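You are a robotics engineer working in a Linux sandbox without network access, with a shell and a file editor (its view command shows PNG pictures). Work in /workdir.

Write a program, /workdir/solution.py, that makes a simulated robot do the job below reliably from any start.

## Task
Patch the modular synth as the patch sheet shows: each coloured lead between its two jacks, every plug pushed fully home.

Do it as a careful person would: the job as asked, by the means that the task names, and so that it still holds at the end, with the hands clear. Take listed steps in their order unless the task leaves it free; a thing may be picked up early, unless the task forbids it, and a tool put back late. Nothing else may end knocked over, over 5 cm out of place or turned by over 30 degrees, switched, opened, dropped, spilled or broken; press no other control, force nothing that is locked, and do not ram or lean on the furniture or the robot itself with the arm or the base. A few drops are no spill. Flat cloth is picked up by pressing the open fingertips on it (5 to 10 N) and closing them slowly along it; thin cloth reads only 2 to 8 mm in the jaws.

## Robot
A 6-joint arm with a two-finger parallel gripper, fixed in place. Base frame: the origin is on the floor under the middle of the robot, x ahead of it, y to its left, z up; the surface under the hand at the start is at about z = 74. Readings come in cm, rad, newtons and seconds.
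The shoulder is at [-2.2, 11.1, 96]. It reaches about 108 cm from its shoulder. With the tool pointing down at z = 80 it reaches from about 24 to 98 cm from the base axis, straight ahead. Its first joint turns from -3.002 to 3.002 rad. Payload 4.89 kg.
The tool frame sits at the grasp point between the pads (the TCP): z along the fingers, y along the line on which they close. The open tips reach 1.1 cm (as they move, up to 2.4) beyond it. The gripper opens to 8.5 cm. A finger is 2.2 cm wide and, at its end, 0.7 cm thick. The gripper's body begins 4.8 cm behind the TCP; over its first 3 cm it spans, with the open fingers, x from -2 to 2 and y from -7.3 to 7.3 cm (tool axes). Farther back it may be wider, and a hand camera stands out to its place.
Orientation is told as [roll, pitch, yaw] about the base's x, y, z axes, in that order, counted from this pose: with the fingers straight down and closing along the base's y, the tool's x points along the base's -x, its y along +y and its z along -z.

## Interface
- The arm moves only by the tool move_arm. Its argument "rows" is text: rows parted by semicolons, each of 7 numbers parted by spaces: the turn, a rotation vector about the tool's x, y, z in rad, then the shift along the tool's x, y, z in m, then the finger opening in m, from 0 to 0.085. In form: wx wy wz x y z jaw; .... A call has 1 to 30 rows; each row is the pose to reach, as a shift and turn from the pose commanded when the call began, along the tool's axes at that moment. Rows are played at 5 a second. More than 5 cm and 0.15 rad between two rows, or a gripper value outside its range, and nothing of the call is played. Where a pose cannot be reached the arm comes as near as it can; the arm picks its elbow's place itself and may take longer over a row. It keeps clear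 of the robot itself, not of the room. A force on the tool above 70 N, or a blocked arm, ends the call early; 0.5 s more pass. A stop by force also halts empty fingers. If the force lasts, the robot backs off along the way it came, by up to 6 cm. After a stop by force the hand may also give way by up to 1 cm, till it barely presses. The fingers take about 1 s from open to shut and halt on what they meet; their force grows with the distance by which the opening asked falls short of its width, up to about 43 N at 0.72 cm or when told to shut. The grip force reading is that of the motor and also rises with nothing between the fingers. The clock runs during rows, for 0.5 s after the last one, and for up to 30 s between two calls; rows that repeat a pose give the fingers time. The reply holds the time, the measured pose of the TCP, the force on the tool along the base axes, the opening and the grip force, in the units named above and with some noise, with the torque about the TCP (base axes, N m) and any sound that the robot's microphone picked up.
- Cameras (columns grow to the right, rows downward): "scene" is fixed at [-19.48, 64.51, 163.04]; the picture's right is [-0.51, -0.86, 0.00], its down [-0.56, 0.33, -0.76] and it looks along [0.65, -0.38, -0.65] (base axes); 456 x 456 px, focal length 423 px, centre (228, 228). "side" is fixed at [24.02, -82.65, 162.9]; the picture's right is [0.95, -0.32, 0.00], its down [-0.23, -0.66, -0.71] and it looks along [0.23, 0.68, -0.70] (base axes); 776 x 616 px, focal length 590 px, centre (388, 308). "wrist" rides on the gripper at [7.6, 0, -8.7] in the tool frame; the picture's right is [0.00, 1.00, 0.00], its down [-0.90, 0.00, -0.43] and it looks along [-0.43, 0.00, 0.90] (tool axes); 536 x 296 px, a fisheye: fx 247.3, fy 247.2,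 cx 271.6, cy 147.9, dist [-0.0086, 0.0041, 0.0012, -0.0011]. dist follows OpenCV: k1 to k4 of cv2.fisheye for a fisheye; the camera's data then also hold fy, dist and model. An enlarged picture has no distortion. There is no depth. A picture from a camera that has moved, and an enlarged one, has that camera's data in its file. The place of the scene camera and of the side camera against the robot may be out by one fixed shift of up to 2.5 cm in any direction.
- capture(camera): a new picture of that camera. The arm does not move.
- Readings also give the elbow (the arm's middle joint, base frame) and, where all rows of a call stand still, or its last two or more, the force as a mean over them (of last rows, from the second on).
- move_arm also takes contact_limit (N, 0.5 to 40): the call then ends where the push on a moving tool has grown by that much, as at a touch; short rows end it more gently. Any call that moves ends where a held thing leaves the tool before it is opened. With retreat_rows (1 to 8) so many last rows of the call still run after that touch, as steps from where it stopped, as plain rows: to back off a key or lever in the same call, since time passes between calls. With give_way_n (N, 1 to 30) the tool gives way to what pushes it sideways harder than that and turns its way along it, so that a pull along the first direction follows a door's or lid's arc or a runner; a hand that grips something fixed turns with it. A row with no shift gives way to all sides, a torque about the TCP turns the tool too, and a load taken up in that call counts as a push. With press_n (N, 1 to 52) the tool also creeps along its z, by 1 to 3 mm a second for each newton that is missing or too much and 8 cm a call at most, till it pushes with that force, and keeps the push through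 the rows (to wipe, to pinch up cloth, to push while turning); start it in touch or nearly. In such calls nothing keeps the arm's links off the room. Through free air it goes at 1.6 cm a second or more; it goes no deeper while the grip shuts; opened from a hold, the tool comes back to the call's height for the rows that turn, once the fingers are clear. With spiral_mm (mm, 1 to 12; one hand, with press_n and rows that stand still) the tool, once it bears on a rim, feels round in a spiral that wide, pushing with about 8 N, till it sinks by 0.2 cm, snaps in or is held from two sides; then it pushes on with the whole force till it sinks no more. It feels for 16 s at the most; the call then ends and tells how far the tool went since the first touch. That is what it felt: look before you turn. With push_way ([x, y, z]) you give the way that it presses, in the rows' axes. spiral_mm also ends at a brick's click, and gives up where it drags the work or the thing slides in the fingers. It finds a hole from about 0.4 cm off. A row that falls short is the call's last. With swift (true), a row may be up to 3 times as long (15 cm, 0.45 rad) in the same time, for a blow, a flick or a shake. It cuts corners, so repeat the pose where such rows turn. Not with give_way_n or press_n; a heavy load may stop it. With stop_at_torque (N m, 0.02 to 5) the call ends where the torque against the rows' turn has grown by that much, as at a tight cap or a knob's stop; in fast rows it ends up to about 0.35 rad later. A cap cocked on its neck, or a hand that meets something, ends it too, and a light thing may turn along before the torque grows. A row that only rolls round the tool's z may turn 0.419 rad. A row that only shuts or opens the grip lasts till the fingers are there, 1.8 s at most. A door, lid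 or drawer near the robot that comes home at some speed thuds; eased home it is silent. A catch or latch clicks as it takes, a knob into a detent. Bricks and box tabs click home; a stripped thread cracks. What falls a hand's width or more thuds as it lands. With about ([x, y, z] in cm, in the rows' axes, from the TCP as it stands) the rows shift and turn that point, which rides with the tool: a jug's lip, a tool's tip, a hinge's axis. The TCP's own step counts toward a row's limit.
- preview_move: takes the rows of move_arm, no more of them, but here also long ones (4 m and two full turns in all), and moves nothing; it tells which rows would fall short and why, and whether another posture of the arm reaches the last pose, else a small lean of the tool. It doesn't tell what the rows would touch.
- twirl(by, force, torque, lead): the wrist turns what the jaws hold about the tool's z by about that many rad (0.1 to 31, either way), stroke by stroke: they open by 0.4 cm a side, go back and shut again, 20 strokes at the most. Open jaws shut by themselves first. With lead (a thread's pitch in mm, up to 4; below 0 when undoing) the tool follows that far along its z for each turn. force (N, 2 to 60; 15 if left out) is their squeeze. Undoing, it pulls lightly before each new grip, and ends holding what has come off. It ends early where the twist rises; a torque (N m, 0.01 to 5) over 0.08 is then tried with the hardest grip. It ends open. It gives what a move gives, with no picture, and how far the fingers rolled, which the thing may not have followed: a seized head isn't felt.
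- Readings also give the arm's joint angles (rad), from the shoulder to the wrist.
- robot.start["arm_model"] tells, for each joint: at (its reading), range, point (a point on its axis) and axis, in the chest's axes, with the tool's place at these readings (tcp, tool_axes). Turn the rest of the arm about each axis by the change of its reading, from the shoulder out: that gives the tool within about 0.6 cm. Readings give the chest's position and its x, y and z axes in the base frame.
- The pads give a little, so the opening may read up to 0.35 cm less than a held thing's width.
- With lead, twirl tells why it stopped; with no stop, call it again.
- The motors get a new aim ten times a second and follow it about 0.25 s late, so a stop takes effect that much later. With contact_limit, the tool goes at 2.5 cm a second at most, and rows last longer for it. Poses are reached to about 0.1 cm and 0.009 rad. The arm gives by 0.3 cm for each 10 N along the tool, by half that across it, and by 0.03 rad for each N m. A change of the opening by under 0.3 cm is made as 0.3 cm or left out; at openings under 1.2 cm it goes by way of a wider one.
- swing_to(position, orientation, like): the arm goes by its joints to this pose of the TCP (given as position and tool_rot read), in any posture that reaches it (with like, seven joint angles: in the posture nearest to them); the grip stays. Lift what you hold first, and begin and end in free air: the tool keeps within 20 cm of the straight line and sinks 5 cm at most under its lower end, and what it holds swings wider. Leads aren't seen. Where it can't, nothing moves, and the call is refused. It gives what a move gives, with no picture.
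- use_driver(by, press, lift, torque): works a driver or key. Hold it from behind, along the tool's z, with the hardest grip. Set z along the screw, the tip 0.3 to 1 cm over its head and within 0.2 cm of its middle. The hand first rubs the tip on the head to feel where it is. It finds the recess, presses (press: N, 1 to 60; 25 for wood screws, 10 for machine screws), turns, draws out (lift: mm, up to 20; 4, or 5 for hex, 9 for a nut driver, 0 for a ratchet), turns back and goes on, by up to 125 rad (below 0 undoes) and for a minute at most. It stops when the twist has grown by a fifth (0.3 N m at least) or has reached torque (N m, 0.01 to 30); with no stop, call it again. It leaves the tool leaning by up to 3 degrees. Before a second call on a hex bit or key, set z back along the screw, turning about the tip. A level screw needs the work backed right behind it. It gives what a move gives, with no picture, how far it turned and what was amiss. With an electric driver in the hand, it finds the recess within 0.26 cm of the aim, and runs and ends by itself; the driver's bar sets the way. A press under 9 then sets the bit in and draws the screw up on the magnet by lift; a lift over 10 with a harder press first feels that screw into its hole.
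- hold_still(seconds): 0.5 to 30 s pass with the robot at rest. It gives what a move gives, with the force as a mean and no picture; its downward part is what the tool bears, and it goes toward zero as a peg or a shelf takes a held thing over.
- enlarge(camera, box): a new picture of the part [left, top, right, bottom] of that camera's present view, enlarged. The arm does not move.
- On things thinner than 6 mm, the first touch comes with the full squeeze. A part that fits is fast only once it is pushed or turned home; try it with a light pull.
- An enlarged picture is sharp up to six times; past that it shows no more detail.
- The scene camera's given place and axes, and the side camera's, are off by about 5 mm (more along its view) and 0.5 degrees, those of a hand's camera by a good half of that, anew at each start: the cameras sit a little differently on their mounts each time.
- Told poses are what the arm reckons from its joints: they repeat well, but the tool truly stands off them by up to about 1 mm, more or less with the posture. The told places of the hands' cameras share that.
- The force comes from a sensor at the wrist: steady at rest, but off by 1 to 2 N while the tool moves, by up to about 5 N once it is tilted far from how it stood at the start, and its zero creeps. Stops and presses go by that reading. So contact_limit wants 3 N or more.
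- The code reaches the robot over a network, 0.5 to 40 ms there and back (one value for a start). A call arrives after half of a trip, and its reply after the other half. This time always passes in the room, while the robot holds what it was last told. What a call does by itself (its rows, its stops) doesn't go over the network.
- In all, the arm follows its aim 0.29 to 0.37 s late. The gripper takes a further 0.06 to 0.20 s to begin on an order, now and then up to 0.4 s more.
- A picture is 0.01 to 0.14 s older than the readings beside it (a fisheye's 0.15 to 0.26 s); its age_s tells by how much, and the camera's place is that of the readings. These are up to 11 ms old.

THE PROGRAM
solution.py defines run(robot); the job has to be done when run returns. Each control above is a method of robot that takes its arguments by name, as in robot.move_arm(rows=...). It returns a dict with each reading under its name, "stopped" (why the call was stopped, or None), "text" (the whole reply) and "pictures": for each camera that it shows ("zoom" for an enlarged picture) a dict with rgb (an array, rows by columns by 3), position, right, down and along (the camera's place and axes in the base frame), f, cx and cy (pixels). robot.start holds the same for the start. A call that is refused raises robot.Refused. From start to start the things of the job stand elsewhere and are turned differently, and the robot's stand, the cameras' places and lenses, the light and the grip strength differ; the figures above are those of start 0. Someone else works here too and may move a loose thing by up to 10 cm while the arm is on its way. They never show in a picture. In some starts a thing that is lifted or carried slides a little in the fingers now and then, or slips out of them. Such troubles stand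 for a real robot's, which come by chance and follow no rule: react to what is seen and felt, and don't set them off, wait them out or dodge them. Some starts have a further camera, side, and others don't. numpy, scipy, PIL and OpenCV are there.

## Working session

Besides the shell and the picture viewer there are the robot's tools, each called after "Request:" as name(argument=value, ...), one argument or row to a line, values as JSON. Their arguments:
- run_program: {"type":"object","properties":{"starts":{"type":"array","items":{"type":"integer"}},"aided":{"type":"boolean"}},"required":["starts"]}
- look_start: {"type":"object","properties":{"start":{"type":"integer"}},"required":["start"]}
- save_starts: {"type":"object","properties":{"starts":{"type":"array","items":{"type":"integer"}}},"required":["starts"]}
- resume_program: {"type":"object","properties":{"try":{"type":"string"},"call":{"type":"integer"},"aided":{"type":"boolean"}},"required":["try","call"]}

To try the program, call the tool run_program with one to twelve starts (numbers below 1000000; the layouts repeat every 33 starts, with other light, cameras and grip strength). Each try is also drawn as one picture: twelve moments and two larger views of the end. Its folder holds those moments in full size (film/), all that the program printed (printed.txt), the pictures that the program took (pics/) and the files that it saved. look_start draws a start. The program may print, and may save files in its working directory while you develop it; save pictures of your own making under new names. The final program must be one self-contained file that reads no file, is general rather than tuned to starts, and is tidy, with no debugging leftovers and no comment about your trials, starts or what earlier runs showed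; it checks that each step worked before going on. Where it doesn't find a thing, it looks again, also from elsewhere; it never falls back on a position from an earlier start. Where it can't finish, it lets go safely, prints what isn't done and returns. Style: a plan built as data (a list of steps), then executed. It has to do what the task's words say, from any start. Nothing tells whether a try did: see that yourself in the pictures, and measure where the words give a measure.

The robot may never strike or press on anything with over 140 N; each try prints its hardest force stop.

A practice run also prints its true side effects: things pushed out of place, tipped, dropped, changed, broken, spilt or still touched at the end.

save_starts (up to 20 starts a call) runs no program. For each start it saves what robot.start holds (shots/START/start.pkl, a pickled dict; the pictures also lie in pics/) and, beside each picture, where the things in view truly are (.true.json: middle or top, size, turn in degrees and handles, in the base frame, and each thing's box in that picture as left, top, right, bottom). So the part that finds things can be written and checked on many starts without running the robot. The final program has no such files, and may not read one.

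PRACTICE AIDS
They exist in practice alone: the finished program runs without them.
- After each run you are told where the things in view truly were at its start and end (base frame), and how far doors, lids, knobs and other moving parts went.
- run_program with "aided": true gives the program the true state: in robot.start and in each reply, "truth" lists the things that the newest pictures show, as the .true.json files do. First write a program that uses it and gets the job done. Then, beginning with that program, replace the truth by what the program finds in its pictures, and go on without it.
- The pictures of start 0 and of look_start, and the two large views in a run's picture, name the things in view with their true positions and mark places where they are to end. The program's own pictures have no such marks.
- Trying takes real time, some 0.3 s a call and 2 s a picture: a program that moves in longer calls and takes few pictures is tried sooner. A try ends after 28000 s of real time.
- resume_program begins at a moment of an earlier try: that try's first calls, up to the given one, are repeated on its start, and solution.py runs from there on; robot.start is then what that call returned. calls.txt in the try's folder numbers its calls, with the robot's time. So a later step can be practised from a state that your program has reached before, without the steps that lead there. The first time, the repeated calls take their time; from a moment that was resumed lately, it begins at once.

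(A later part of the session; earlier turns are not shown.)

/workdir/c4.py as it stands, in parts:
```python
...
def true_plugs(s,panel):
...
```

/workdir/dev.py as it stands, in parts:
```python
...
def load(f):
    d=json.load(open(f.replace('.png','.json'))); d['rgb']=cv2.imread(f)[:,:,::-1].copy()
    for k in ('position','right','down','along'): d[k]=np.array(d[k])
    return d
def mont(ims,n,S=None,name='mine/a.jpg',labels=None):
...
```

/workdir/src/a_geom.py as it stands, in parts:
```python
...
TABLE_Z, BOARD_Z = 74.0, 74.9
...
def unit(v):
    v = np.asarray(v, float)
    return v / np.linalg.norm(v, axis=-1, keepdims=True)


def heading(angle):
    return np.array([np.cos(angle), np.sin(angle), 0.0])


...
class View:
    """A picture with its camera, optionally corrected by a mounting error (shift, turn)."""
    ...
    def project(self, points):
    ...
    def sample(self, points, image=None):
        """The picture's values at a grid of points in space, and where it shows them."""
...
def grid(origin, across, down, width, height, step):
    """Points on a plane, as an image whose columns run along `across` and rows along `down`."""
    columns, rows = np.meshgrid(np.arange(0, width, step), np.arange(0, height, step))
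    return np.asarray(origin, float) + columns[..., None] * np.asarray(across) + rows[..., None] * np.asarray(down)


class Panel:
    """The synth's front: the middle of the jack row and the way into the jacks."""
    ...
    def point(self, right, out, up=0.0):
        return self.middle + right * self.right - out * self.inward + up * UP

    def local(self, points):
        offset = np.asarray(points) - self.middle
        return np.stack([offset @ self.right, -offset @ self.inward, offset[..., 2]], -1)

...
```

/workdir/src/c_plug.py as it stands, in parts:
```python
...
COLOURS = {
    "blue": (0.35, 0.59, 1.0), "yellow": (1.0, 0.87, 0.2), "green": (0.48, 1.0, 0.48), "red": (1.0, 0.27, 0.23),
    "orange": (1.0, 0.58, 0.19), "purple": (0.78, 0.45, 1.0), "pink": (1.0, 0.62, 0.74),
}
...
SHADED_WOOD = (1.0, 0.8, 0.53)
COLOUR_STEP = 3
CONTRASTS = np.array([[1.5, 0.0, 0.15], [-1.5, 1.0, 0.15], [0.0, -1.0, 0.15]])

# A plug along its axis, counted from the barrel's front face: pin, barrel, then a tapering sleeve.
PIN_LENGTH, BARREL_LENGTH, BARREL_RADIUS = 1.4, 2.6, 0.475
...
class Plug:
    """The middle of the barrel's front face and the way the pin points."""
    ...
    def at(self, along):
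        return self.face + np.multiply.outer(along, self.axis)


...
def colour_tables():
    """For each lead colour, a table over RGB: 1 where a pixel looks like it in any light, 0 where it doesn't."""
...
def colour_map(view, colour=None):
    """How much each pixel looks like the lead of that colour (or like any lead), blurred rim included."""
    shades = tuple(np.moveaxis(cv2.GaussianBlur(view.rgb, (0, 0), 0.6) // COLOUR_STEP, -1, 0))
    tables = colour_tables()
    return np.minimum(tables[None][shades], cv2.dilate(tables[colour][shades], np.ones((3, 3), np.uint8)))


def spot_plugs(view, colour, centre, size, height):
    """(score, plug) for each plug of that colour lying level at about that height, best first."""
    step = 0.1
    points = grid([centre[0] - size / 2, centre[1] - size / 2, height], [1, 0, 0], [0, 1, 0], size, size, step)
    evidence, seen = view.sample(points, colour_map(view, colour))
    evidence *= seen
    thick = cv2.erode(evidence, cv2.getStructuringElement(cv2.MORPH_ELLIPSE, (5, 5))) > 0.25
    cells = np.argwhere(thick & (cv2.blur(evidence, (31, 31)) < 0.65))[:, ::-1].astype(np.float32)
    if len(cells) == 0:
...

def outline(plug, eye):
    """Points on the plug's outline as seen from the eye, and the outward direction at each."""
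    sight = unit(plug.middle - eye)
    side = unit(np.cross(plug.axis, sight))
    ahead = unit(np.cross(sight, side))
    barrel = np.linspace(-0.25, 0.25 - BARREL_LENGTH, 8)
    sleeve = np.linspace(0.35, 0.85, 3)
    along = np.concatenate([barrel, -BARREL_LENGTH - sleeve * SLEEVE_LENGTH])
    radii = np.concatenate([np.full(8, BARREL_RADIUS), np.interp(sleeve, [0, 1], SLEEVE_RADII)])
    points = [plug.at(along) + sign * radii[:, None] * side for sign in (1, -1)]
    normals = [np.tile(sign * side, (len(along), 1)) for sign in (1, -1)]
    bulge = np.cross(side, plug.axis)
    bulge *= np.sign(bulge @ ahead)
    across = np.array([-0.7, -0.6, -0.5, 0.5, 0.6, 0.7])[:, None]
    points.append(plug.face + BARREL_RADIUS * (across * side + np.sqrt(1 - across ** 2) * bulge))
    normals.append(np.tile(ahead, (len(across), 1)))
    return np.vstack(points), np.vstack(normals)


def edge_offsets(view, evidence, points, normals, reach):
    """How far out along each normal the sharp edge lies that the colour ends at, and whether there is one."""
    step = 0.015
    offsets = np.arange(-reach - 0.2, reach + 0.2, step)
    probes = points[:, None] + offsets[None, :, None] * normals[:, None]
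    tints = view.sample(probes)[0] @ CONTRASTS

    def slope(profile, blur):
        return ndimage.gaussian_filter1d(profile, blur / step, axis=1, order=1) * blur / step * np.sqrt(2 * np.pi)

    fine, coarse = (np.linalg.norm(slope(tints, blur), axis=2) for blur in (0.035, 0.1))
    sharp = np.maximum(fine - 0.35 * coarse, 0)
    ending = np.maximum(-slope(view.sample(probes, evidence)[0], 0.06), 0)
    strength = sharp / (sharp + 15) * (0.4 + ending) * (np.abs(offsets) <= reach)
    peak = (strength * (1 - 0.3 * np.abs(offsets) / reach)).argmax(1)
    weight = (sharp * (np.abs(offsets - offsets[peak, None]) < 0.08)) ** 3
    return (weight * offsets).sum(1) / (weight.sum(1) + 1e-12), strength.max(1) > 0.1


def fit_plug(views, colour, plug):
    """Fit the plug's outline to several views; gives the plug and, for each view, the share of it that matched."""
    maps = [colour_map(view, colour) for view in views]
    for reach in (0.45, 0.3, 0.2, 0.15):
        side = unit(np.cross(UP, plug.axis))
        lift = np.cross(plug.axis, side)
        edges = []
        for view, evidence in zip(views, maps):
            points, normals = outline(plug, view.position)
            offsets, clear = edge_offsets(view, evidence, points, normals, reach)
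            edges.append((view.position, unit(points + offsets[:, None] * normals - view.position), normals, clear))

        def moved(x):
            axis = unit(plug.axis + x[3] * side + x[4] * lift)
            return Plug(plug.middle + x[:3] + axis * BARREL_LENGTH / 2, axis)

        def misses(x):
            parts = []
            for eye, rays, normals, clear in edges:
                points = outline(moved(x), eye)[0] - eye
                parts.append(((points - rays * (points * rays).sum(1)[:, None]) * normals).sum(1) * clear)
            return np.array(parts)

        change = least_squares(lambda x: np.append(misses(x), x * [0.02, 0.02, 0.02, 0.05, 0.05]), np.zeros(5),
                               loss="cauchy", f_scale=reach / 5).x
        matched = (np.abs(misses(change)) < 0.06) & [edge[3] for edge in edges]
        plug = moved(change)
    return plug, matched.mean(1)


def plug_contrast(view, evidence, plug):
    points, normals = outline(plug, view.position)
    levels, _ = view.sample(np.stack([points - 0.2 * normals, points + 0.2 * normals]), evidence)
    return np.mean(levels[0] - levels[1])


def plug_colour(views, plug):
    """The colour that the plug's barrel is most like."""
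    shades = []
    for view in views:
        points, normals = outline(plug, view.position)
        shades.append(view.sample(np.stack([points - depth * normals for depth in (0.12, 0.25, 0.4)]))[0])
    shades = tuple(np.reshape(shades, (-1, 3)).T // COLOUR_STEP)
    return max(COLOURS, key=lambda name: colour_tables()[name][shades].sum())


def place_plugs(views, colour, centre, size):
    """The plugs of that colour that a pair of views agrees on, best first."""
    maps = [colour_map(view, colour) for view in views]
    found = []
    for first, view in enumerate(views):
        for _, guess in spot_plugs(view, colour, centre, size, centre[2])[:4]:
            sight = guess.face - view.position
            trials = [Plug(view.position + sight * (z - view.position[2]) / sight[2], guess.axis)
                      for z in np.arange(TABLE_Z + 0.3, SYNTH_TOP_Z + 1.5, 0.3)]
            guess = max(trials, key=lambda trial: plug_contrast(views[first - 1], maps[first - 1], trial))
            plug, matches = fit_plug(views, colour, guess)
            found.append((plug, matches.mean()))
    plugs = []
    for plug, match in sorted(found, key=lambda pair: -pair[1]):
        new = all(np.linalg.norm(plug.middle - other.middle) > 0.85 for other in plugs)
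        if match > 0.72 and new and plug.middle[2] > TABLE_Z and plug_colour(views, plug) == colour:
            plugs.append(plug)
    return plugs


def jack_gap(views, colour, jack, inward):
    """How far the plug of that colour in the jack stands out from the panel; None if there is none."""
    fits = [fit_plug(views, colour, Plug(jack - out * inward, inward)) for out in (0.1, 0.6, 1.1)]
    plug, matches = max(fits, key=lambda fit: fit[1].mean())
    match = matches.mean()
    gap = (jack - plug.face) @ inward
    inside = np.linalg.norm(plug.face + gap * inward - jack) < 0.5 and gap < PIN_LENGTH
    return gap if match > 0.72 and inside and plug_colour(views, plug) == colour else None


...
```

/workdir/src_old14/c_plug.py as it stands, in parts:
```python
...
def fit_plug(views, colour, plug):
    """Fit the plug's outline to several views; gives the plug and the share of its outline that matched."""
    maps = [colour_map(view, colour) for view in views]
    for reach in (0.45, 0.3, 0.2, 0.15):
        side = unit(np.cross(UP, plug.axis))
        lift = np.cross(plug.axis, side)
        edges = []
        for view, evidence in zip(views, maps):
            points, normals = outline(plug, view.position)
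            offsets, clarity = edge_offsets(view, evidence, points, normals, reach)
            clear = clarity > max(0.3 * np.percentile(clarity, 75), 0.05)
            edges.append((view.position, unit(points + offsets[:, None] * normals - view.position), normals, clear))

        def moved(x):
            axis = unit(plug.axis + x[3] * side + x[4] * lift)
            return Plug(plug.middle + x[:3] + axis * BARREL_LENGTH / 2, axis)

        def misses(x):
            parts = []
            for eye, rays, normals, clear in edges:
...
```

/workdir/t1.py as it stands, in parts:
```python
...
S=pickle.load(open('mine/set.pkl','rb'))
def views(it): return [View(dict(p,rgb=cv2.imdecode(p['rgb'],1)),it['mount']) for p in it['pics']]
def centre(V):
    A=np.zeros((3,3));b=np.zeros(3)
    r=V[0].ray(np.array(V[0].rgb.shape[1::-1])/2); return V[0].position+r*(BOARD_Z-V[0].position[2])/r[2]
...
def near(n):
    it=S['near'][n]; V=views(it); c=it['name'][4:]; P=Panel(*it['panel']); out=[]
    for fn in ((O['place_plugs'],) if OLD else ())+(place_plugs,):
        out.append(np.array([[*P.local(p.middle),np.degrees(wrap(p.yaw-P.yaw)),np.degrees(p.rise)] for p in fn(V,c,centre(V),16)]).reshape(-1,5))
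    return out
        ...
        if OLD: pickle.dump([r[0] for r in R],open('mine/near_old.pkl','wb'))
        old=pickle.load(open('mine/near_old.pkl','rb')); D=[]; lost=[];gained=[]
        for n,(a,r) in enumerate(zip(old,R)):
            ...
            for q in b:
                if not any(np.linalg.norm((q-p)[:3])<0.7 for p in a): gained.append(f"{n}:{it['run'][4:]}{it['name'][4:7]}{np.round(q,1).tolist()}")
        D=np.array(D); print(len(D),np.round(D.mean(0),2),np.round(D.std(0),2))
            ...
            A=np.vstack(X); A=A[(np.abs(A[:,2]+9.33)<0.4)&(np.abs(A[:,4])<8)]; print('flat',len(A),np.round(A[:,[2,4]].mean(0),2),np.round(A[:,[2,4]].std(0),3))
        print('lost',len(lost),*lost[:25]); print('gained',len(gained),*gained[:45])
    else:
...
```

View /workdir/mine/a.jpg

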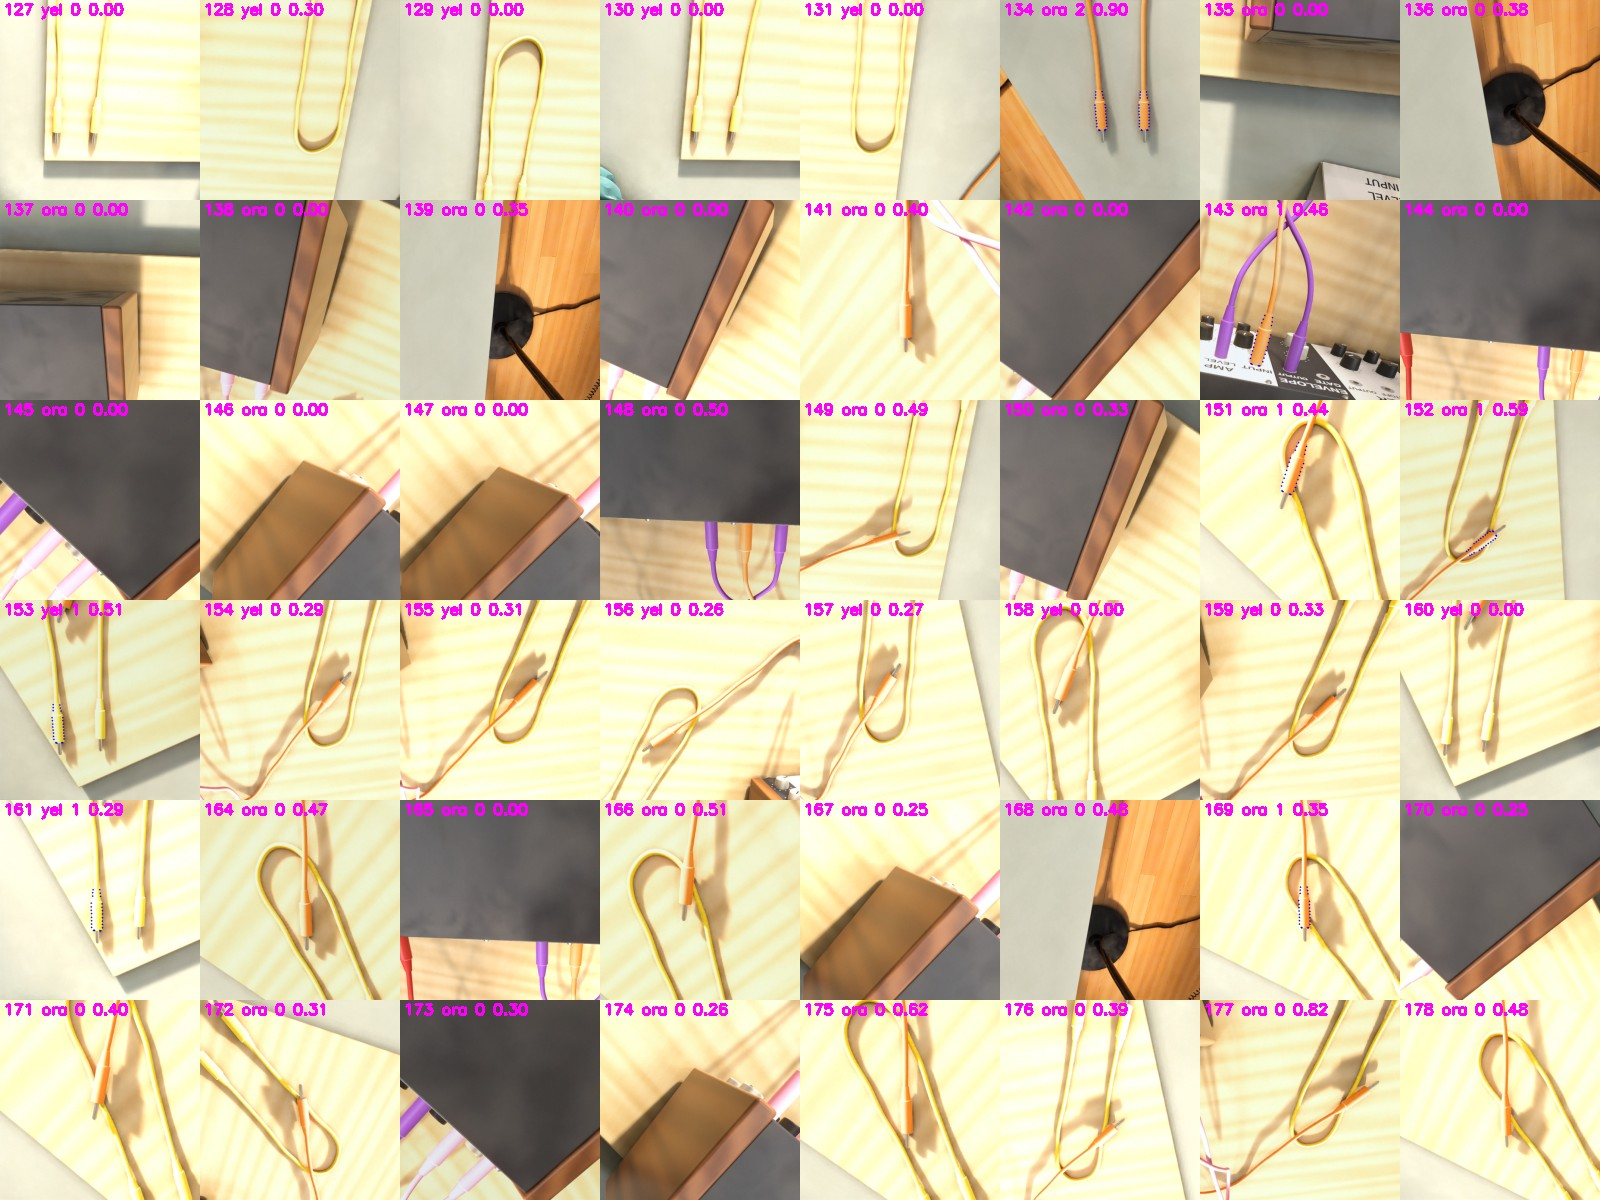

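```bash
cd /workdir; cat c5.py | head -30; cat tr.py | head -30; python3 - <<'E'
s=open('src/c_plug.py').read()
a=s.index('def spot_plugs'); b=s.index('def outline')
s=s[:a]+'''def plan_view(view, colour, points):
    """At a grid of points: how much they look like the colour, and the sharp edges there as double-angle vectors."""
    evidence, seen = view.sample(points, colour_map(view, colour))
    tints = view.sample(points, cv2.GaussianBlur(view.rgb, (0, 0), 0.6))[0] @ CONTRASTS
    sharp = cv2.GaussianBlur(tints, (0, 0), 0.5) - cv2.GaussianBlur(tints, (0, 0), 2.0)
    down, across = np.gradient(sharp, axis=(0, 1))
    edges = ((across + 1j * down) ** 2).sum(-1)
    edges /= np.abs(edges) + EDGE_SOFT
    return np.dstack([evidence, edges.real, edges.imag]).astype(np.float32) * seen[..., None]


def spot_plugs(view, colour, centre, size, height):
    """(score, plug) for each plug of that colour lying level at about that height, best first."""
    step = 0.08
    points = grid([centre[0] - size / 2, centre[1] - size / 2, height], [1, 0, 0], [0, 1, 0], size, size, step)
    plan = plan_view(view, colour, points)
    share, around = cv2.blur(plan[..., 0], (13, 13)), cv2.blur(plan[..., 0], (41, 41))
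    cells = np.argwhere((share > 0.15) & (around < 0.65))[:, ::-1]
    if len(cells) == 0:
        return []
    cells = cells[np.argsort(-share[cells[:, 1], cells[:, 0]])[:30000]].astype(np.float32)

    def read(alongs, asides, yaw):
        """The mean of the colour, and of the edges that run along the heading, at those places on a plug."""
        places = np.add.outer(alongs, 1j * np.array(asides)).ravel() * np.exp(1j * yaw) / step
        probes = cells[:, None] + np.column_stack([places.real, places.imag]).astype(np.float32)
        level, *edge = cv2.reduce(cv2.remap(plan, probes, None, cv2.INTER_LINEAR), 1, cv2.REDUCE_AVG)[:, 0].T
        return level, -edge[0] * np.cos(2 * yaw) - edge[1] * np.sin(2 * yaw)

    yaws = np.radians(np.arange(0, 360, 5))
    barrel, pin = np.linspace(-1.0, 1.0, 5), [1.7, 2.0, 2.3]
    scores = []
    for yaw in yaws:
        edges = [read(barrel, [BARREL_RADIUS], yaw)[1], read(barrel, [-BARREL_RADIUS], yaw)[1],
                 read([-1.7, -1.9, -2.1], [-0.33, 0.33], yaw)[1], read(pin, [-0.16, 0.16], yaw)[1],
                 -read([1.3, 1.4], [-0.3, 0.3], yaw)[1]]
        shape = 0.7 * np.mean(edges, 0) + 0.3 * np.min(edges[:2], 0)
        inside = np.minimum(read(barrel, [-0.32, 0, 0.32], yaw)[0], 0.25 + 2 * read([-1.8, -2.3, -2.8], [-0.15, 0.15], yaw)[0])
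        outside = np.maximum(read(pin, [-0.3, 0.3], yaw)[0], read(barrel, [-0.75, 0.75], yaw)[0])
        scores.append(shape * np.sqrt(np.clip(inside - outside, 0, 1)))
    best, best_yaw = np.max(scores, 0), yaws[np.argmax(scores, 0)]
    places, found = points[0, 0] + step * np.pad(cells, ((0, 0), (0, 1))), []
    while best.max() > 0.1 and len(found) < 6:
        index = best.argmax()
        axis = heading(best_yaw[index])
        found.append((best[index], Plug(places[index] + axis * BARREL_LENGTH / 2, axis)))
        best[np.linalg.norm(places - places[index], axis=1) < 0.9] = 0
    return found


'''+s[b:]
s=s.replace("COLOUR_STEP = 3\n","COLOUR_STEP = 3\nEDGE_SOFT = 15\n")
open('src/c_plug.py','w').write(s)
E
cat > t3.py <<'E'
exec(open('t1.py').read().split("if __name__")[0])
def f(n):
    it=S['near'][n]; V=views(it); c=it['name'][4:]; out=[]
    for v in V:
        t=time.time(); g=spot_plugs(v,c,centre(V),16,BOARD_Z); im=v.rgb.copy()
        for k,(sc,p) in enumerate(g[:2]):
            for u in v.project(outline(p,v.position)[0]): cv2.circle(im,tuple(np.round(u).astype(int)),2,[(0,0,255),(0,200,0)][k],-1)
        out.append((im,f"{n} "+" ".join(f"{s:.2f}" for s,_ in g[:3])))
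    return out
colour_tables()
N=[int(a) for a in sys.argv[1:]]
with Pool(2) as p: R=sum(p.map(f,N),[])
mont([r[0] for r in R],6,labels=[r[1] for r in R])
E
time python3 t3.py 127 128 134 136 141 149 160 161 164 166 171 172 175 176 177 178 150 27
```

```text
exec(open('c4.py').read().split("if __name__")[0])
import time
for s in [1,6,10,13,18,21,25,28,32,34]:
    p=pickle.load(open(f'runs/009_start{s}/pics.pkl','rb')); m,y,mount=p['row']['state']; panel=Panel(m,y); TP=true_plugs(s,panel); o=''; t0=time.time()
    for c in COLOURS:
        good=[];bad=[]
        for i,r in enumerate((-48,0,48)):
            v=View(p['sv%d'%i],mount)
            for sc,pl in spot_plugs(v,c,panel.point(r,0),70,75):
                e=min(np.linalg.norm((pl.at(-1.15)-P)[:2])+5*(pl.axis@d<.9) for cc,P,d in TP if cc==c)
                if e<1.0: good.append('%.2f'%sc)
                elif sc>0.5: bad.append('%.2f@%d,%d'%(sc,*panel.local(pl.face)[:2]))
        o+=f' {c[:3]} '+','.join(good)+(' BAD['+' '.join(bad[:3])+']' if bad else '')
    print(s,o,round(time.time()-t0,1))
import json,glob,numpy as np
def truth(s):
    T={}
    for f in glob.glob(f'shots/{s%33}/pics/*.true.json'):
        for t in json.load(open(f))['things']: T[(t['name'],tuple(t['centre']))]=t
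    return T
def synth_true(s):
    # rigid fit of the board's leads against start 0, where the jack row's middle is known
    def pts(s):
        T=truth(s); return np.array([np.mean([k[1][:2] for k in T if k[0]==c+' synth plug'],0) for c in('green','yellow','red')])
    A,B=pts(0),pts(s); a=A-A.mean(0); b=B-B.mean(0)
    th=np.arctan2((a[:,0]*b[:,1]-a[:,1]*b[:,0]).sum(),(a*b).sum()); R=np.array([[np.cos(th),-np.sin(th)],[np.sin(th),np.cos(th)]])
    return R@(np.array([55.45,7.1])-A.mean(0))+B.mean(0), th+np.radians(2.1)
real	0m7.368s
user	0m13.232s
sys	0m0.423s
```

View /workdir/mine/a.jpg

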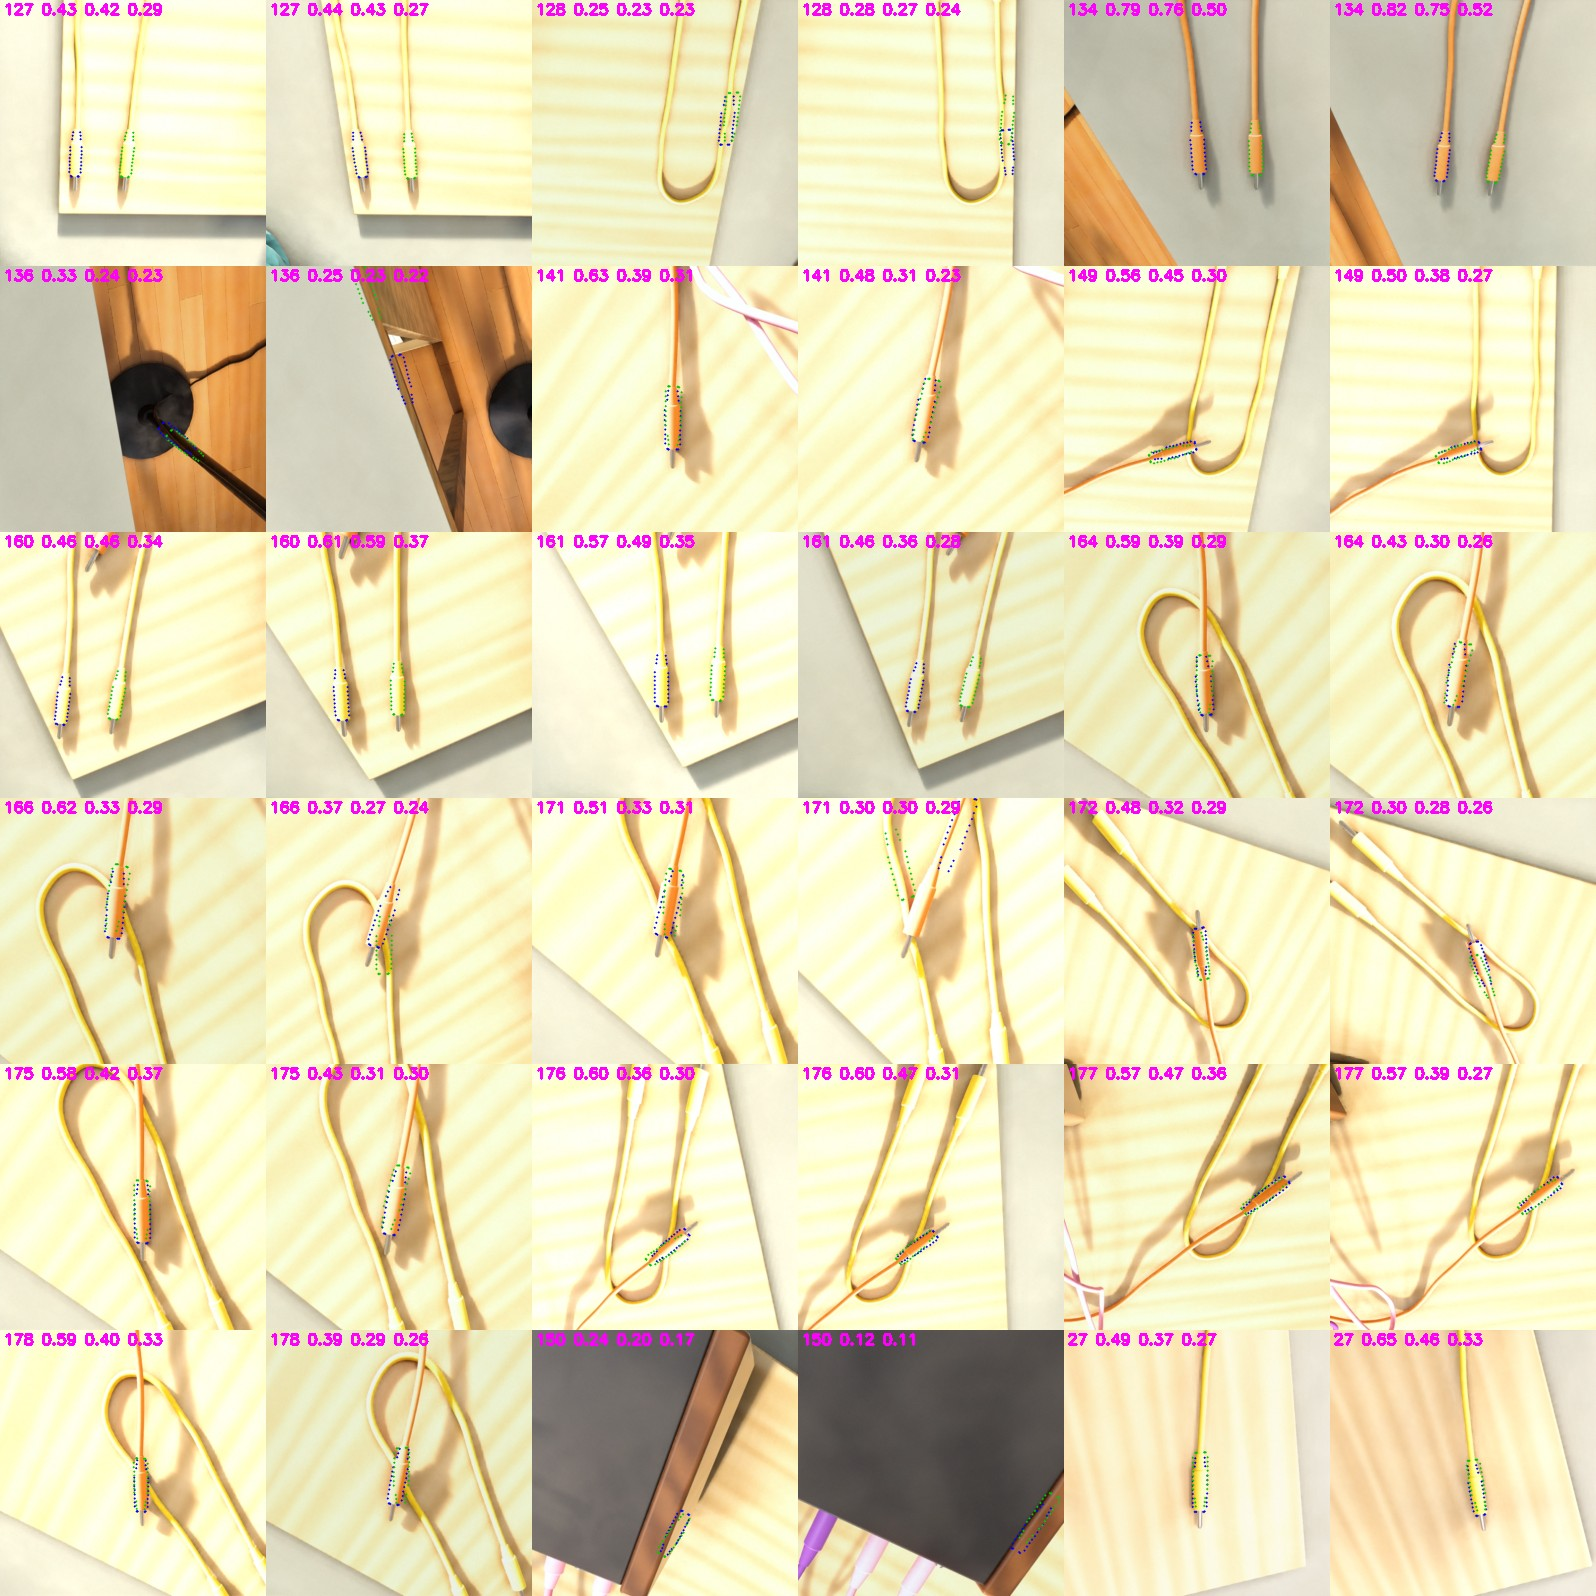

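```bash
cd /workdir; python3 - <<'E'
s=open('src/c_plug.py').read()
s=s.replace('''    """How far out along each normal the sharp edge lies that the colour ends at, and whether there is one."""''','''    """How far out along each normal there is a sharp edge, best one that the colour ends at, and how clear it is."""''')
s=s.replace("(weight.sum(1) + 1e-12), strength.max(1) > 0.1","(weight.sum(1) + 1e-12), strength.max(1)")
s=s.replace("""            offsets, clear = edge_offsets(view, evidence, points, normals, reach)
            edges.append((view.position, unit(points + offsets[:, None] * normals - view.position), normals, clear))
""","""            offsets, clarity = edge_offsets(view, evidence, points, normals, reach)
            edges.append((view.position, unit(points + offsets[:, None] * normals - view.position), normals, clarity > 0.1))
""")
s=s.replace("for reach in (0.45, 0.3, 0.2, 0.15):","for reach in (0.3, 0.2, 0.15, 0.12):")
a=s.index('def plug_contrast'); b=s.index('def jack_gap')
s=s[:a]+'''def plug_contrast(view, evidence, plug):
    """How clearly the view shows the plug's outline just there."""
    return np.sqrt(edge_offsets(view, evidence, *outline(plug, view.position), 0.03)[1]).mean()


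def has_colour(views, plug, colour):
    """Whether much of the plug is of that colour, and less of it of any other."""
    shades = []
    for view in views:
        points, normals = outline(plug, view.position)
        shades.append(view.sample(np.stack([points - depth * normals for depth in (0.12, 0.25, 0.4)]))[0])
    shades = tuple(np.reshape(shades, (-1, 3)).T // COLOUR_STEP)
    shares = {name: colour_tables()[name][shades].mean() for name in COLOURS}
    return shares[colour] >= max(0.12, *shares.values())


def place_plugs(views, colour, centre, size):
    """The plugs of that colour, lying at about the centre's height, that a pair of views agrees on; best first."""
    maps = [colour_map(view, colour) for view in views]
    guesses = [(score, first, guess) for first, view in enumerate(views)
               for score, guess in spot_plugs(view, colour, centre, size, centre[2])[:4] if score > 0.25]
    plugs = []
    for _, first, guess in sorted(guesses, key=lambda entry: -entry[0]):
        eye, sight = views[first].position, guess.face - views[first].position
        trials = [Plug(eye + sight * (z - eye[2]) / sight[2], guess.axis) for z in centre[2] + np.arange(-1.4, 4, 0.2)]
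        guess = max(trials, key=lambda trial: plug_contrast(views[first - 1], maps[first - 1], trial))
        plug, matches = fit_plug(views, colour, guess)
        new = all(np.linalg.norm(plug.middle - other.middle) > 1.5 or plug.axis @ other.axis < 0.7 for other in plugs)
        if matches.mean() > MATCH and new and plug.middle[2] > TABLE_Z and has_colour(views, plug, colour):
            plug.m = matches  # dev
            plugs.append(plug)
    return plugs


'''+s[b:]
s=s.replace("match > 0.72 and inside and plug_colour(views, plug) == colour","match > MATCH and inside and has_colour(views, plug, colour)")
s=s.replace("EDGE_SOFT = 15\n","EDGE_SOFT, MATCH = 15, 0.72\n")
open('src/c_plug.py','w').write(s)
t=open('t1.py').read()
t=t.replace("np.degrees(p.rise)] for p in fn(V,c,centre(V),16)]).reshape(-1,5))","np.degrees(p.rise),100*np.mean(getattr(p,'m',1))] for p in fn(V,c,centre(V),16)]).reshape(-1,6))")
t=t.replace("old=pickle.load(open('mine/near_old.pkl','rb'));","old=[np.pad(a,((0,0),(0,1))) for a in pickle.load(open('mine/near_old.pkl','rb'))];").replace("gained[:45]","gained[:90]")
t=t.replace("""gained.append(f"{n}:{it['run'][4:]}{it['name'][4:7]}{np.round(q,1).tolist()}")""","""gained.append(f"{n}{it['name'][4]}({q[0]:.0f},{q[1]:.0f},{q[2]:.1f},{q[3]:.0f},{q[4]:.0f},m{q[5]:.0f})")""")
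open('t1.py','w').write(t)
E
time python3 t1.py near; sed -i 's/elif sc>0.5/elif sc>0.36/' c5.py; python3 c5.py
```

```text
102 [ 0.000e+00  1.000e-02  1.000e-02 -4.000e-02 -1.900e-01  9.995e+01] [0.02 0.01 0.04 0.22 0.83 0.53]
flat 78 [-9.33  0.24] [0.069 0.937]
flat 137 [-9.28 -0.06] [0.12  1.334]
lost 12 26:start2yel[-17.2, 1.7, 0.0, -0.0, -0.7, 0.0] 28:start2yel[-17.3, 1.4, -0.1, -0.3, 0.9, 0.0] 33:start2yel[-17.3, 1.5, -0.1, -0.5, 1.6, 0.0] 40:start2yel[-17.3, 1.5, -0.1, -0.1, 1.1, 0.0] 47:start2blu[-19.9, 1.7, 0.1, 1.1, 6.6, 0.0] 69:start2yel[-17.3, 1.6, -0.0, -0.8, -0.2, 0.0] 70:start2yel[-17.3, 1.4, -0.0, -0.1, 1.8, 0.0] 73:start2yel[-17.3, 1.3, -0.2, -0.3, 1.9, 0.0] 79:start2yel[-17.3, 1.3, -0.2, -0.4, 1.1, 0.0] 117:start18pin[38.8, 9.8, -10.1, -86.8, -9.6, 0.0] 143:start18ora[11.9, 1.3, 0.0, -0.2, 0.1, 0.0] 191:start18ora[11.9, 1.9, -0.1, 0.0, -0.4, 0.0]
gained 62 27y(-35,12,-9.3,80,0,m95) 88y(38,-9,-9.3,-3,-0,m100) 90y(38,-9,-9.4,-3,-0,m100) 108y(38,-9,-9.3,-3,-0,m100) 127y(42,-10,-9.3,-0,2,m98) 127y(38,-10,-9.3,-1,2,m91) 130y(38,-10,-9.4,-1,-0,m100) 130y(42,-10,-9.4,-1,1,m100) 141o(27,9,-9.3,-57,0,m100) 149o(34,9,-9.1,-75,3,m100) 151o(33,9,-8.9,-69,3,m100) 152o(33,9,-9.0,-69,2,m98) 153y(37,-4,-9.2,-35,-0,m100) 153y(41,-2,-9.2,-36,0,m100) 160y(41,-2,-9.3,-36,-0,m100) 160y(37,-4,-9.3,-35,-0,m100) 161y(41,-2,-9.3,-36,-0,m100) 161y(37,-4,-9.3,-35,-0,m100) 164o(33,6,-9.3,-59,-2,m100) 166o(29,8,-8.9,-58,-2,m96) 169o(32,10,-8.9,-71,2,m96) 171o(34,8,-9.0,-69,2,m96) 172o(34,8,-8.9,-69,3,m93) 175o(33,7,-9.2,-62,-1,m100) 176o(34,10,-9.0,-73,-6,m96) 177o(34,10,-9.1,-72,9,m82) 178o(34,10,-9.0,-73,-6,m96) 180o(34,7,-9.0,-69,3,m98) 181y(37,-1,-9.3,-41,-0,m100) 181y(40,1,-9.2,-42,-0,m100) 184y(40,1,-9.3,-42,-0,m100) 184y(37,-1,-9.3,-41,-0,m100) 186y(37,-1,-9.2,-42,0,m100) 186y(40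,1,-9.2,-42,0,m100) 190o(31,8,-9.2,-63,-3,m98) 200y(36,0,-9.2,-49,-0,m100) 200y(40,3,-9.2,-43,-0,m100) 201y(36,0,-9.3,-49,1,m100) 205o(30,7,-9.2,-51,-1,m100) 206o(30,7,-9.3,-51,-1,m100) 208o(35,7,-9.0,-70,4,m96) 209o(33,10,-9.0,-72,-1,m88) 212o(35,7,-9.0,-70,5,m96) 214o(35,8,-9.0,-71,-5,m95) 218y(39,4,-9.4,-49,-0,m100) 218y(36,1,-9.4,-48,-0,m100) 220y(39,3,-9.4,-49,0,m100) 220y(36,1,-9.4,-48,0,m100) 224y(39,6,-9.2,-50,2,m100) 224y(36,4,-9.2,-50,1,m100) 225y(36,3,-9.2,-50,0,m100) 225y(39,6,-10.0,-50,1,m80) 231o(33,6,-9.3,-59,-0,m91) 234o(33,11,-9.1,-73,-4,m93) 236o(33,11,-9.0,-73,-4,m91) 240o(32,7,-9.3,-60,-0,m75) 242y(38,7,-9.3,-56,-0,m100) 242y(36,4,-9.3,-57,-0,m100) 243y(26,10,-9.7,125,-2,m82) 244y(36,4,-9.3,-57,-0,m100) 244y(38,7,-9.3,-56,-0,m100) 246y(36,4,-9.3,-57,-1,m84)
1  blu 0.40,0.38,0.16,0.15 yel 0.49,0.49 gre 0.44,0.43 red 0.78,0.77 BAD[0.42@-4,14 0.39@-4,10] ora 0.60,0.59 pur 0.79,0.72 BAD[0.40@-36,14 0.38@-36,10] pin 0.68,0.65,0.25 BAD[0.39@36,14] 33.1
6  blu 0.49,0.49,0.24,0.21 yel 0.47,0.47,0.20 gre 0.63,0.62 BAD[0.39@-37,-10 0.38@-41,-10] red 0.82,0.82 BAD[0.48@-4,14 0.46@-4,10 0.37@-4,10] ora 0.69,0.67 BAD[0.40@55,4 0.38@59,5] pur 0.78,0.78,0.31,0.31 BAD[0.40@-36,14 0.38@-36,10] pin 0.72,0.71,0.24 28.5
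10  blu 0.45,0.45 yel 0.59,0.57 gre 0.65,0.63 BAD[0.41@-41,-10 0.41@-37,-10] red 0.85,0.76 BAD[0.51@-4,14 0.48@-4,10 0.38@-3,14] ora 0.70,0.68,0.26,0.26 BAD[0.42@48,0 0.40@52,0] pur 0.82,0.80 BAD[0.44@-36,14 0.43@-36,10] pin 0.67,0.65 BAD[0.40@36,14] 32.1
13  blu 0.29,0.27,0.12 yel 0.41,0.40 gre 0.45,0.42 red 0.66,0.65 ora 0.50,0.48,0.18 pur 0.62,0.59 pin 0.63,0.59,0.21 30.3
18  blu 0.37,0.36,0.17 yel 0.17,0.17 gre 0.60,0.58 BAD[0.38@-37,-10 0.38@-41,-10] red 0.82,0.79 BAD[0.46@-4,14 0.42@-4,10] ora 0.53,0.47,0.20 pur 0.78,0.75,0.30 BAD[0.38@-36,14 0.37@-36,10] pin 0.69,0.60,0.24 BAD[0.39@36,14] 25.4
21  blu 0.38,0.38,0.20,0.17 yel 0.44,0.43 gre 0.57,0.55 BAD[0.36@-37,-10] red 0.80,0.78,0.32 BAD[0.45@-4,14 0.41@-4,10] ora 0.68,0.65,0.26 BAD[0.39@-8,10 0.37@50,6] pur 0.74,0.73,0.27 BAD[0.37@-36,10 0.37@-36,14] pin 0.69,0.67,0.25 32.3
25  blu 0.44,0.42,0.16 yel 0.30,0.27 gre 0.37,0.34 red 0.63,0.58 ora 0.39,0.36,0.15 pur 0.56,0.46,0.20 pin 0.39,0.36,0.15 43.5
28  blu 0.54,0.54 BAD[0.38@-59,-2] yel 0.58,0.56 gre 0.65,0.63 BAD[0.45@-41,-10 0.42@-37,-10] red 0.85,0.83 BAD[0.46@-4,14 0.42@-4,10] ora 0.64,0.63,0.24,0.23 BAD[0.36@60,-7] pur 0.83,0.80 BAD[0.45@-36,14 0.45@-36,10] pin 0.73,0.71,0.30 BAD[0.45@36,14 0.39@36,10] 35.2
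32  blu 0.26,0.25 yel 0.39,0.35 gre 0.30,0.30 red 0.59,0.53 ora 0.55,0.54 pur 0.54,0.51 pin 0.51,0.44 45.3
34  blu 0.23,0.23,0.12 yel 0.37,0.36 gre 0.30,0.30 red 0.68,0.66 ora 0.47,0.47 pur 0.63,0.56,0.22 pin 0.59,0.54 BAD[0.40@36,14] 33.6
real	3m47.049s
user	7m18.716s
sys	0m1.484s
```

```bash
cd /workdir; python3 - <<'E'
s=open('src/c_plug.py').read()
a=s.index('        shape = 0.7 * np.mean(edges'); b=s.index('    best, best_yaw = np.max(scores, 0), yaws[np.argmax(scores, 0)]\n    places')
s=s[:a]+'''        shape = 0.7 * np.mean(edges, 0) + 0.3 * np.min(edges[:2], 0)
        flanks = [read(barrel, [aside], yaw)[0] for aside in (-0.3, 0.3)]
        neck = read([-1.6, -2.0, -2.4, -2.8], [0], yaw)[0]
        outside = np.max([read(np.subtract(pin, 0.1), [-0.3, 0, 0.3], yaw)[0],
                          *[read(np.linspace(-2.4, 1, 5), [aside], yaw)[0] for aside in (-0.72, 0.72)]], 0)
        tinted = np.clip(np.minimum(np.mean(flanks, 0), 0.25 + 2 * neck) - outside, 0, 1)
        solid = np.clip(np.min([*flanks, neck], 0) - outside, 0, 1)
        scores.append(0.7 * shape * np.sqrt(tinted) + 0.3 * solid)
'''+s[b:]
s=s.replace("[:30000]]","[:20000]]").replace("if score > 0.25]","if score > 0.17]").replace("EDGE_SOFT, MATCH = 15, 0.72","EDGE_SOFT, MATCH = 15, 0.8")
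a=s.index('    plugs = []\n    for _, first, guess'); b=s.index('def jack_gap')
s=s[:a]+'''    fits = []
    for _, first, guess in sorted(guesses, key=lambda entry: -entry[0])[:6]:
        eye, sight = views[first].position, guess.face - views[first].position
        trials = [Plug(eye + sight * (z - eye[2]) / sight[2], guess.axis) for z in centre[2] + np.arange(-1.4, 4, 0.2)]
        guess = max(trials, key=lambda trial: plug_contrast(views[first - 1], maps[first - 1], trial))
        fits.append(fit_plug(views, colour, guess))
    plugs = []
    for plug, matches in sorted(fits, key=lambda fit: -fit[1].mean()):
        new = all(np.linalg.norm(plug.middle - other.middle) > 0.9 and np.linalg.norm(
            np.cross(plug.middle - other.middle, other.axis)) > 0.6 for other in plugs)
        if matches.mean() > 0.86 and new and plug.middle[2] > TABLE_Z and has_colour(views, plug, colour):
            plug.m = matches  # dev
            plugs.append(plug)
    return plugs


'''+s[b:]
open('src/c_plug.py','w').write(s)
E
cat > c5.py <<'E'
exec(open('c4.py').read().split("if __name__")[0])
import time
from multiprocessing import Pool
def f(s):
    p=pickle.load(open(f'runs/009_start{s}/pics.pkl','rb')); m,y,mount=p['row']['state']; panel=Panel(m,y); TP=true_plugs(s,panel); o=''; t0=time.time()
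    for c in COLOURS:
        good=[0];bad=[(0,'')]
        for i,r in enumerate((-48,0,48)):
            v=View(p['sv%d'%i],mount)
            for sc,pl in spot_plugs(v,c,panel.point(r,0),64,75):
                e=min(np.linalg.norm((pl.at(-1.15)-P)[:2]) for cc,P,d in TP if cc==c)
                if e<4.5: good.append(sc)
                else: bad.append((sc,'@%d,%d'%tuple(panel.local(pl.face)[:2])))
        b=max(bad); o+=f' {c[:3]} {max(good):.2f}'+(f'/{b[0]:.2f}{b[1]}' if b[0]>0.5*max(good) else '')
    return f'{s} {o} {time.time()-t0:.0f}'
colour_tables()
with Pool(2) as p: print(*p.map(f,[1,6,10,13,18,21,25,28,32,34]),sep='\n')
E
python3 c5.py; python3 t1.py near | cut -c1-2500
```

```text
1  blu 0.56 yel 0.64 gre 0.55 red 0.84 ora 0.70 pur 0.84 pin 0.75/0.39@-67,16 32
6  blu 0.64 yel 0.61 gre 0.72 red 0.88 ora 0.78 pur 0.84 pin 0.81 28
10  blu 0.63 yel 0.67 gre 0.75 red 0.90 ora 0.77 pur 0.86 pin 0.62 28
13  blu 0.50 yel 0.55 gre 0.62 red 0.68 ora 0.64 pur 0.62 pin 0.67 29
18  blu 0.56 yel 0.11/0.16@37,4 gre 0.70 red 0.87 ora 0.63 pur 0.82 pin 0.68 23
21  blu 0.56 yel 0.58 gre 0.68 red 0.86 ora 0.77 pur 0.81 pin 0.77 28
25  blu 0.60 yel 0.50 gre 0.49 red 0.63 ora 0.56 pur 0.55 pin 0.35/0.24@-76,14 32
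28  blu 0.68 yel 0.69 gre 0.74 red 0.89 ora 0.71 pur 0.85 pin 0.74 27
32  blu 0.49 yel 0.56 gre 0.47 red 0.58 ora 0.67 pur 0.58 pin 0.59 28
34  blu 0.46 yel 0.49 gre 0.48 red 0.75 ora 0.59 pur 0.72 pin 0.59/0.34@-67,16 23
102 [ 0.000e+00  1.000e-02  1.000e-02 -4.000e-02 -1.900e-01  9.995e+01] [0.02 0.01 0.04 0.22 0.83 0.53]
flat 78 [-9.33  0.24] [0.069 0.937]
flat 127 [-9.29  0.07] [0.105 1.191]
lost 12 26:start2yel[-17.2, 1.7, 0.0, -0.0, -0.7, 0.0] 28:start2yel[-17.3, 1.4, -0.1, -0.3, 0.9, 0.0] 33:start2yel[-17.3, 1.5, -0.1, -0.5, 1.6, 0.0] 40:start2yel[-17.3, 1.5, -0.1, -0.1, 1.1, 0.0] 47:start2blu[-19.9, 1.7, 0.1, 1.1, 6.6, 0.0] 69:start2yel[-17.3, 1.6, -0.0, -0.8, -0.2, 0.0] 70:start2yel[-17.3, 1.4, -0.0, -0.1, 1.8, 0.0] 73:start2yel[-17.3, 1.3, -0.2, -0.3, 1.9, 0.0] 79:start2yel[-17.3, 1.3, -0.2, -0.4, 1.1, 0.0] 117:start18pin[38.8, 9.8, -10.1, -86.8, -9.6, 0.0] 143:start18ora[11.9, 1.3, 0.0, -0.2, 0.1, 0.0] 191:start18ora[11.9, 1.9, -0.1, 0.0, -0.4, 0.0]
gained 50 27y(-35,12,-9.3,80,0,m95) 88y(38,-9,-9.3,-3,-0,m100) 90y(38,-9,-9.4,-3,-0,m100) 108y(38,-9,-9.3,-3,-0,m100) 127y(42,-10,-9.3,-0,2,m98) 127y(38,-10,-9.3,-1,2,m91) 130y(42,-10,-9.4,-1,1,m100) 130y(38,-10,-9.4,-1,-0,m100) 141o(27,9,-9.3,-57,0,m100) 149o(34,9,-9.1,-75,3,m100) 152o(33,9,-9.0,-69,2,m98) 153y(41,-2,-9.2,-36,0,m100) 153y(37,-4,-9.2,-35,-0,m100) 160y(37,-4,-9.3,-35,-0,m100) 160y(41,-2,-9.3,-36,-0,m100) 161y(37,-4,-9.3,-35,-0,m100) 161y(41,-2,-9.3,-36,-0,m100) 164o(33,6,-9.3,-59,-2,m100) 166o(29,8,-8.9,-58,-2,m96) 171o(34,8,-9.0,-69,2,m96) 172o(34,8,-8.9,-69,3,m93) 175o(33,7,-9.2,-62,-1,m100) 176o(34,10,-9.0,-73,-5,m98) 178o(34,10,-9.0,-73,-6,m96) 180o(34,7,-9.0,-69,3,m98) 181y(37,-1,-9.3,-41,-0,m100) 181y(40,1,-9.2,-42,-0,m100) 184y(40,1,-9.3,-42,-0,m100) 184y(37,-1,-9.3,-41,-0,m100) 186y(40,1,-9.2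,-42,0,m100) 186y(37,-1,-9.2,-42,0,m100) 190o(31,8,-9.2,-63,-3,m98) 200y(36,0,-9.2,-49,-0,m100) 200y(40,3,-9.2,-43,-1,m100) 201y(36,0,-9.3,-49,1,m100) 208o(35,7,-9.0,-70,4,m96) 209o(33,10,-9.1,-72,-1,m91) 212o(35,7,-9.0,-70,5,m96) 213o(35,8,-9.0,-69,4,m95) 218y(39,4,-9.4,-49,-0,m100) 218y(36,1,-9.4,-48,-0,m100) 220y(39,3,-9.4,-49,0,m100) 220y(36,1,-9.4,-48,0,m100) 224y(36,4,-9.2,-50,1,m100) 224y(38,6,-9.2,-51,-0,m100) 225y(36,3,-9.2,-50,0,m100) 225y(38,6,-9.2,-50,0,m100) 242y(36,4,-9.3,-57,-0,m100) 242y(38,7,-9.3,-56,-0,m100) 244y(36,4,-9.3,-57,-0,m100)
```

```bash
cd /workdir; ls runs/014_start2; tail -n 50 runs/014_start2/calls.txt | cut -c1-260 | head -24; grep -n -B3 -m1 'row 1 steps' runs/014_start2/log.txt | cut -c1-200
```

```text
calls.txt
film
film.png
kept.pkl
log.txt
pics
printed.txt
solution.py
3293 5487.2 s move_arm
3294 5488.0 s move_arm
3295 5489.4 s move_arm
3296 5489.4 s enlarge
3297 5490.3 s move_arm
3298 5490.3 s enlarge
3299 5493.0 s move_arm
3300 5493.0 s enlarge
3301 5494.0 s move_arm
3302 5494.9 s move_arm
3303 5495.7 s move_arm
3304 5496.5 s move_arm
3305 5497.4 s move_arm
3306 5497.4 s enlarge
3307 5498.2 s move_arm
3308 5498.2 s enlarge
3309 5500.2 s move_arm
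3310 5500.2 s enlarge
3311 5501.2 s move_arm
3312 5503.4 s move_arm
3313 5506.4 s move_arm
3314 5507.3 s move_arm
3315 5507.3 s enlarge
3316 5508.1 s move_arm
1337-# 656 wide 5475.80
1338-# 657 cableyellow 5483.60
1339-haul 360.47 [-20.06 11.06 -7.83] [-42.44 40.00] 4
1340:FAILED yellow plug home in jack 11 from the left row 1 steps farther than a row can; nothing moved
```

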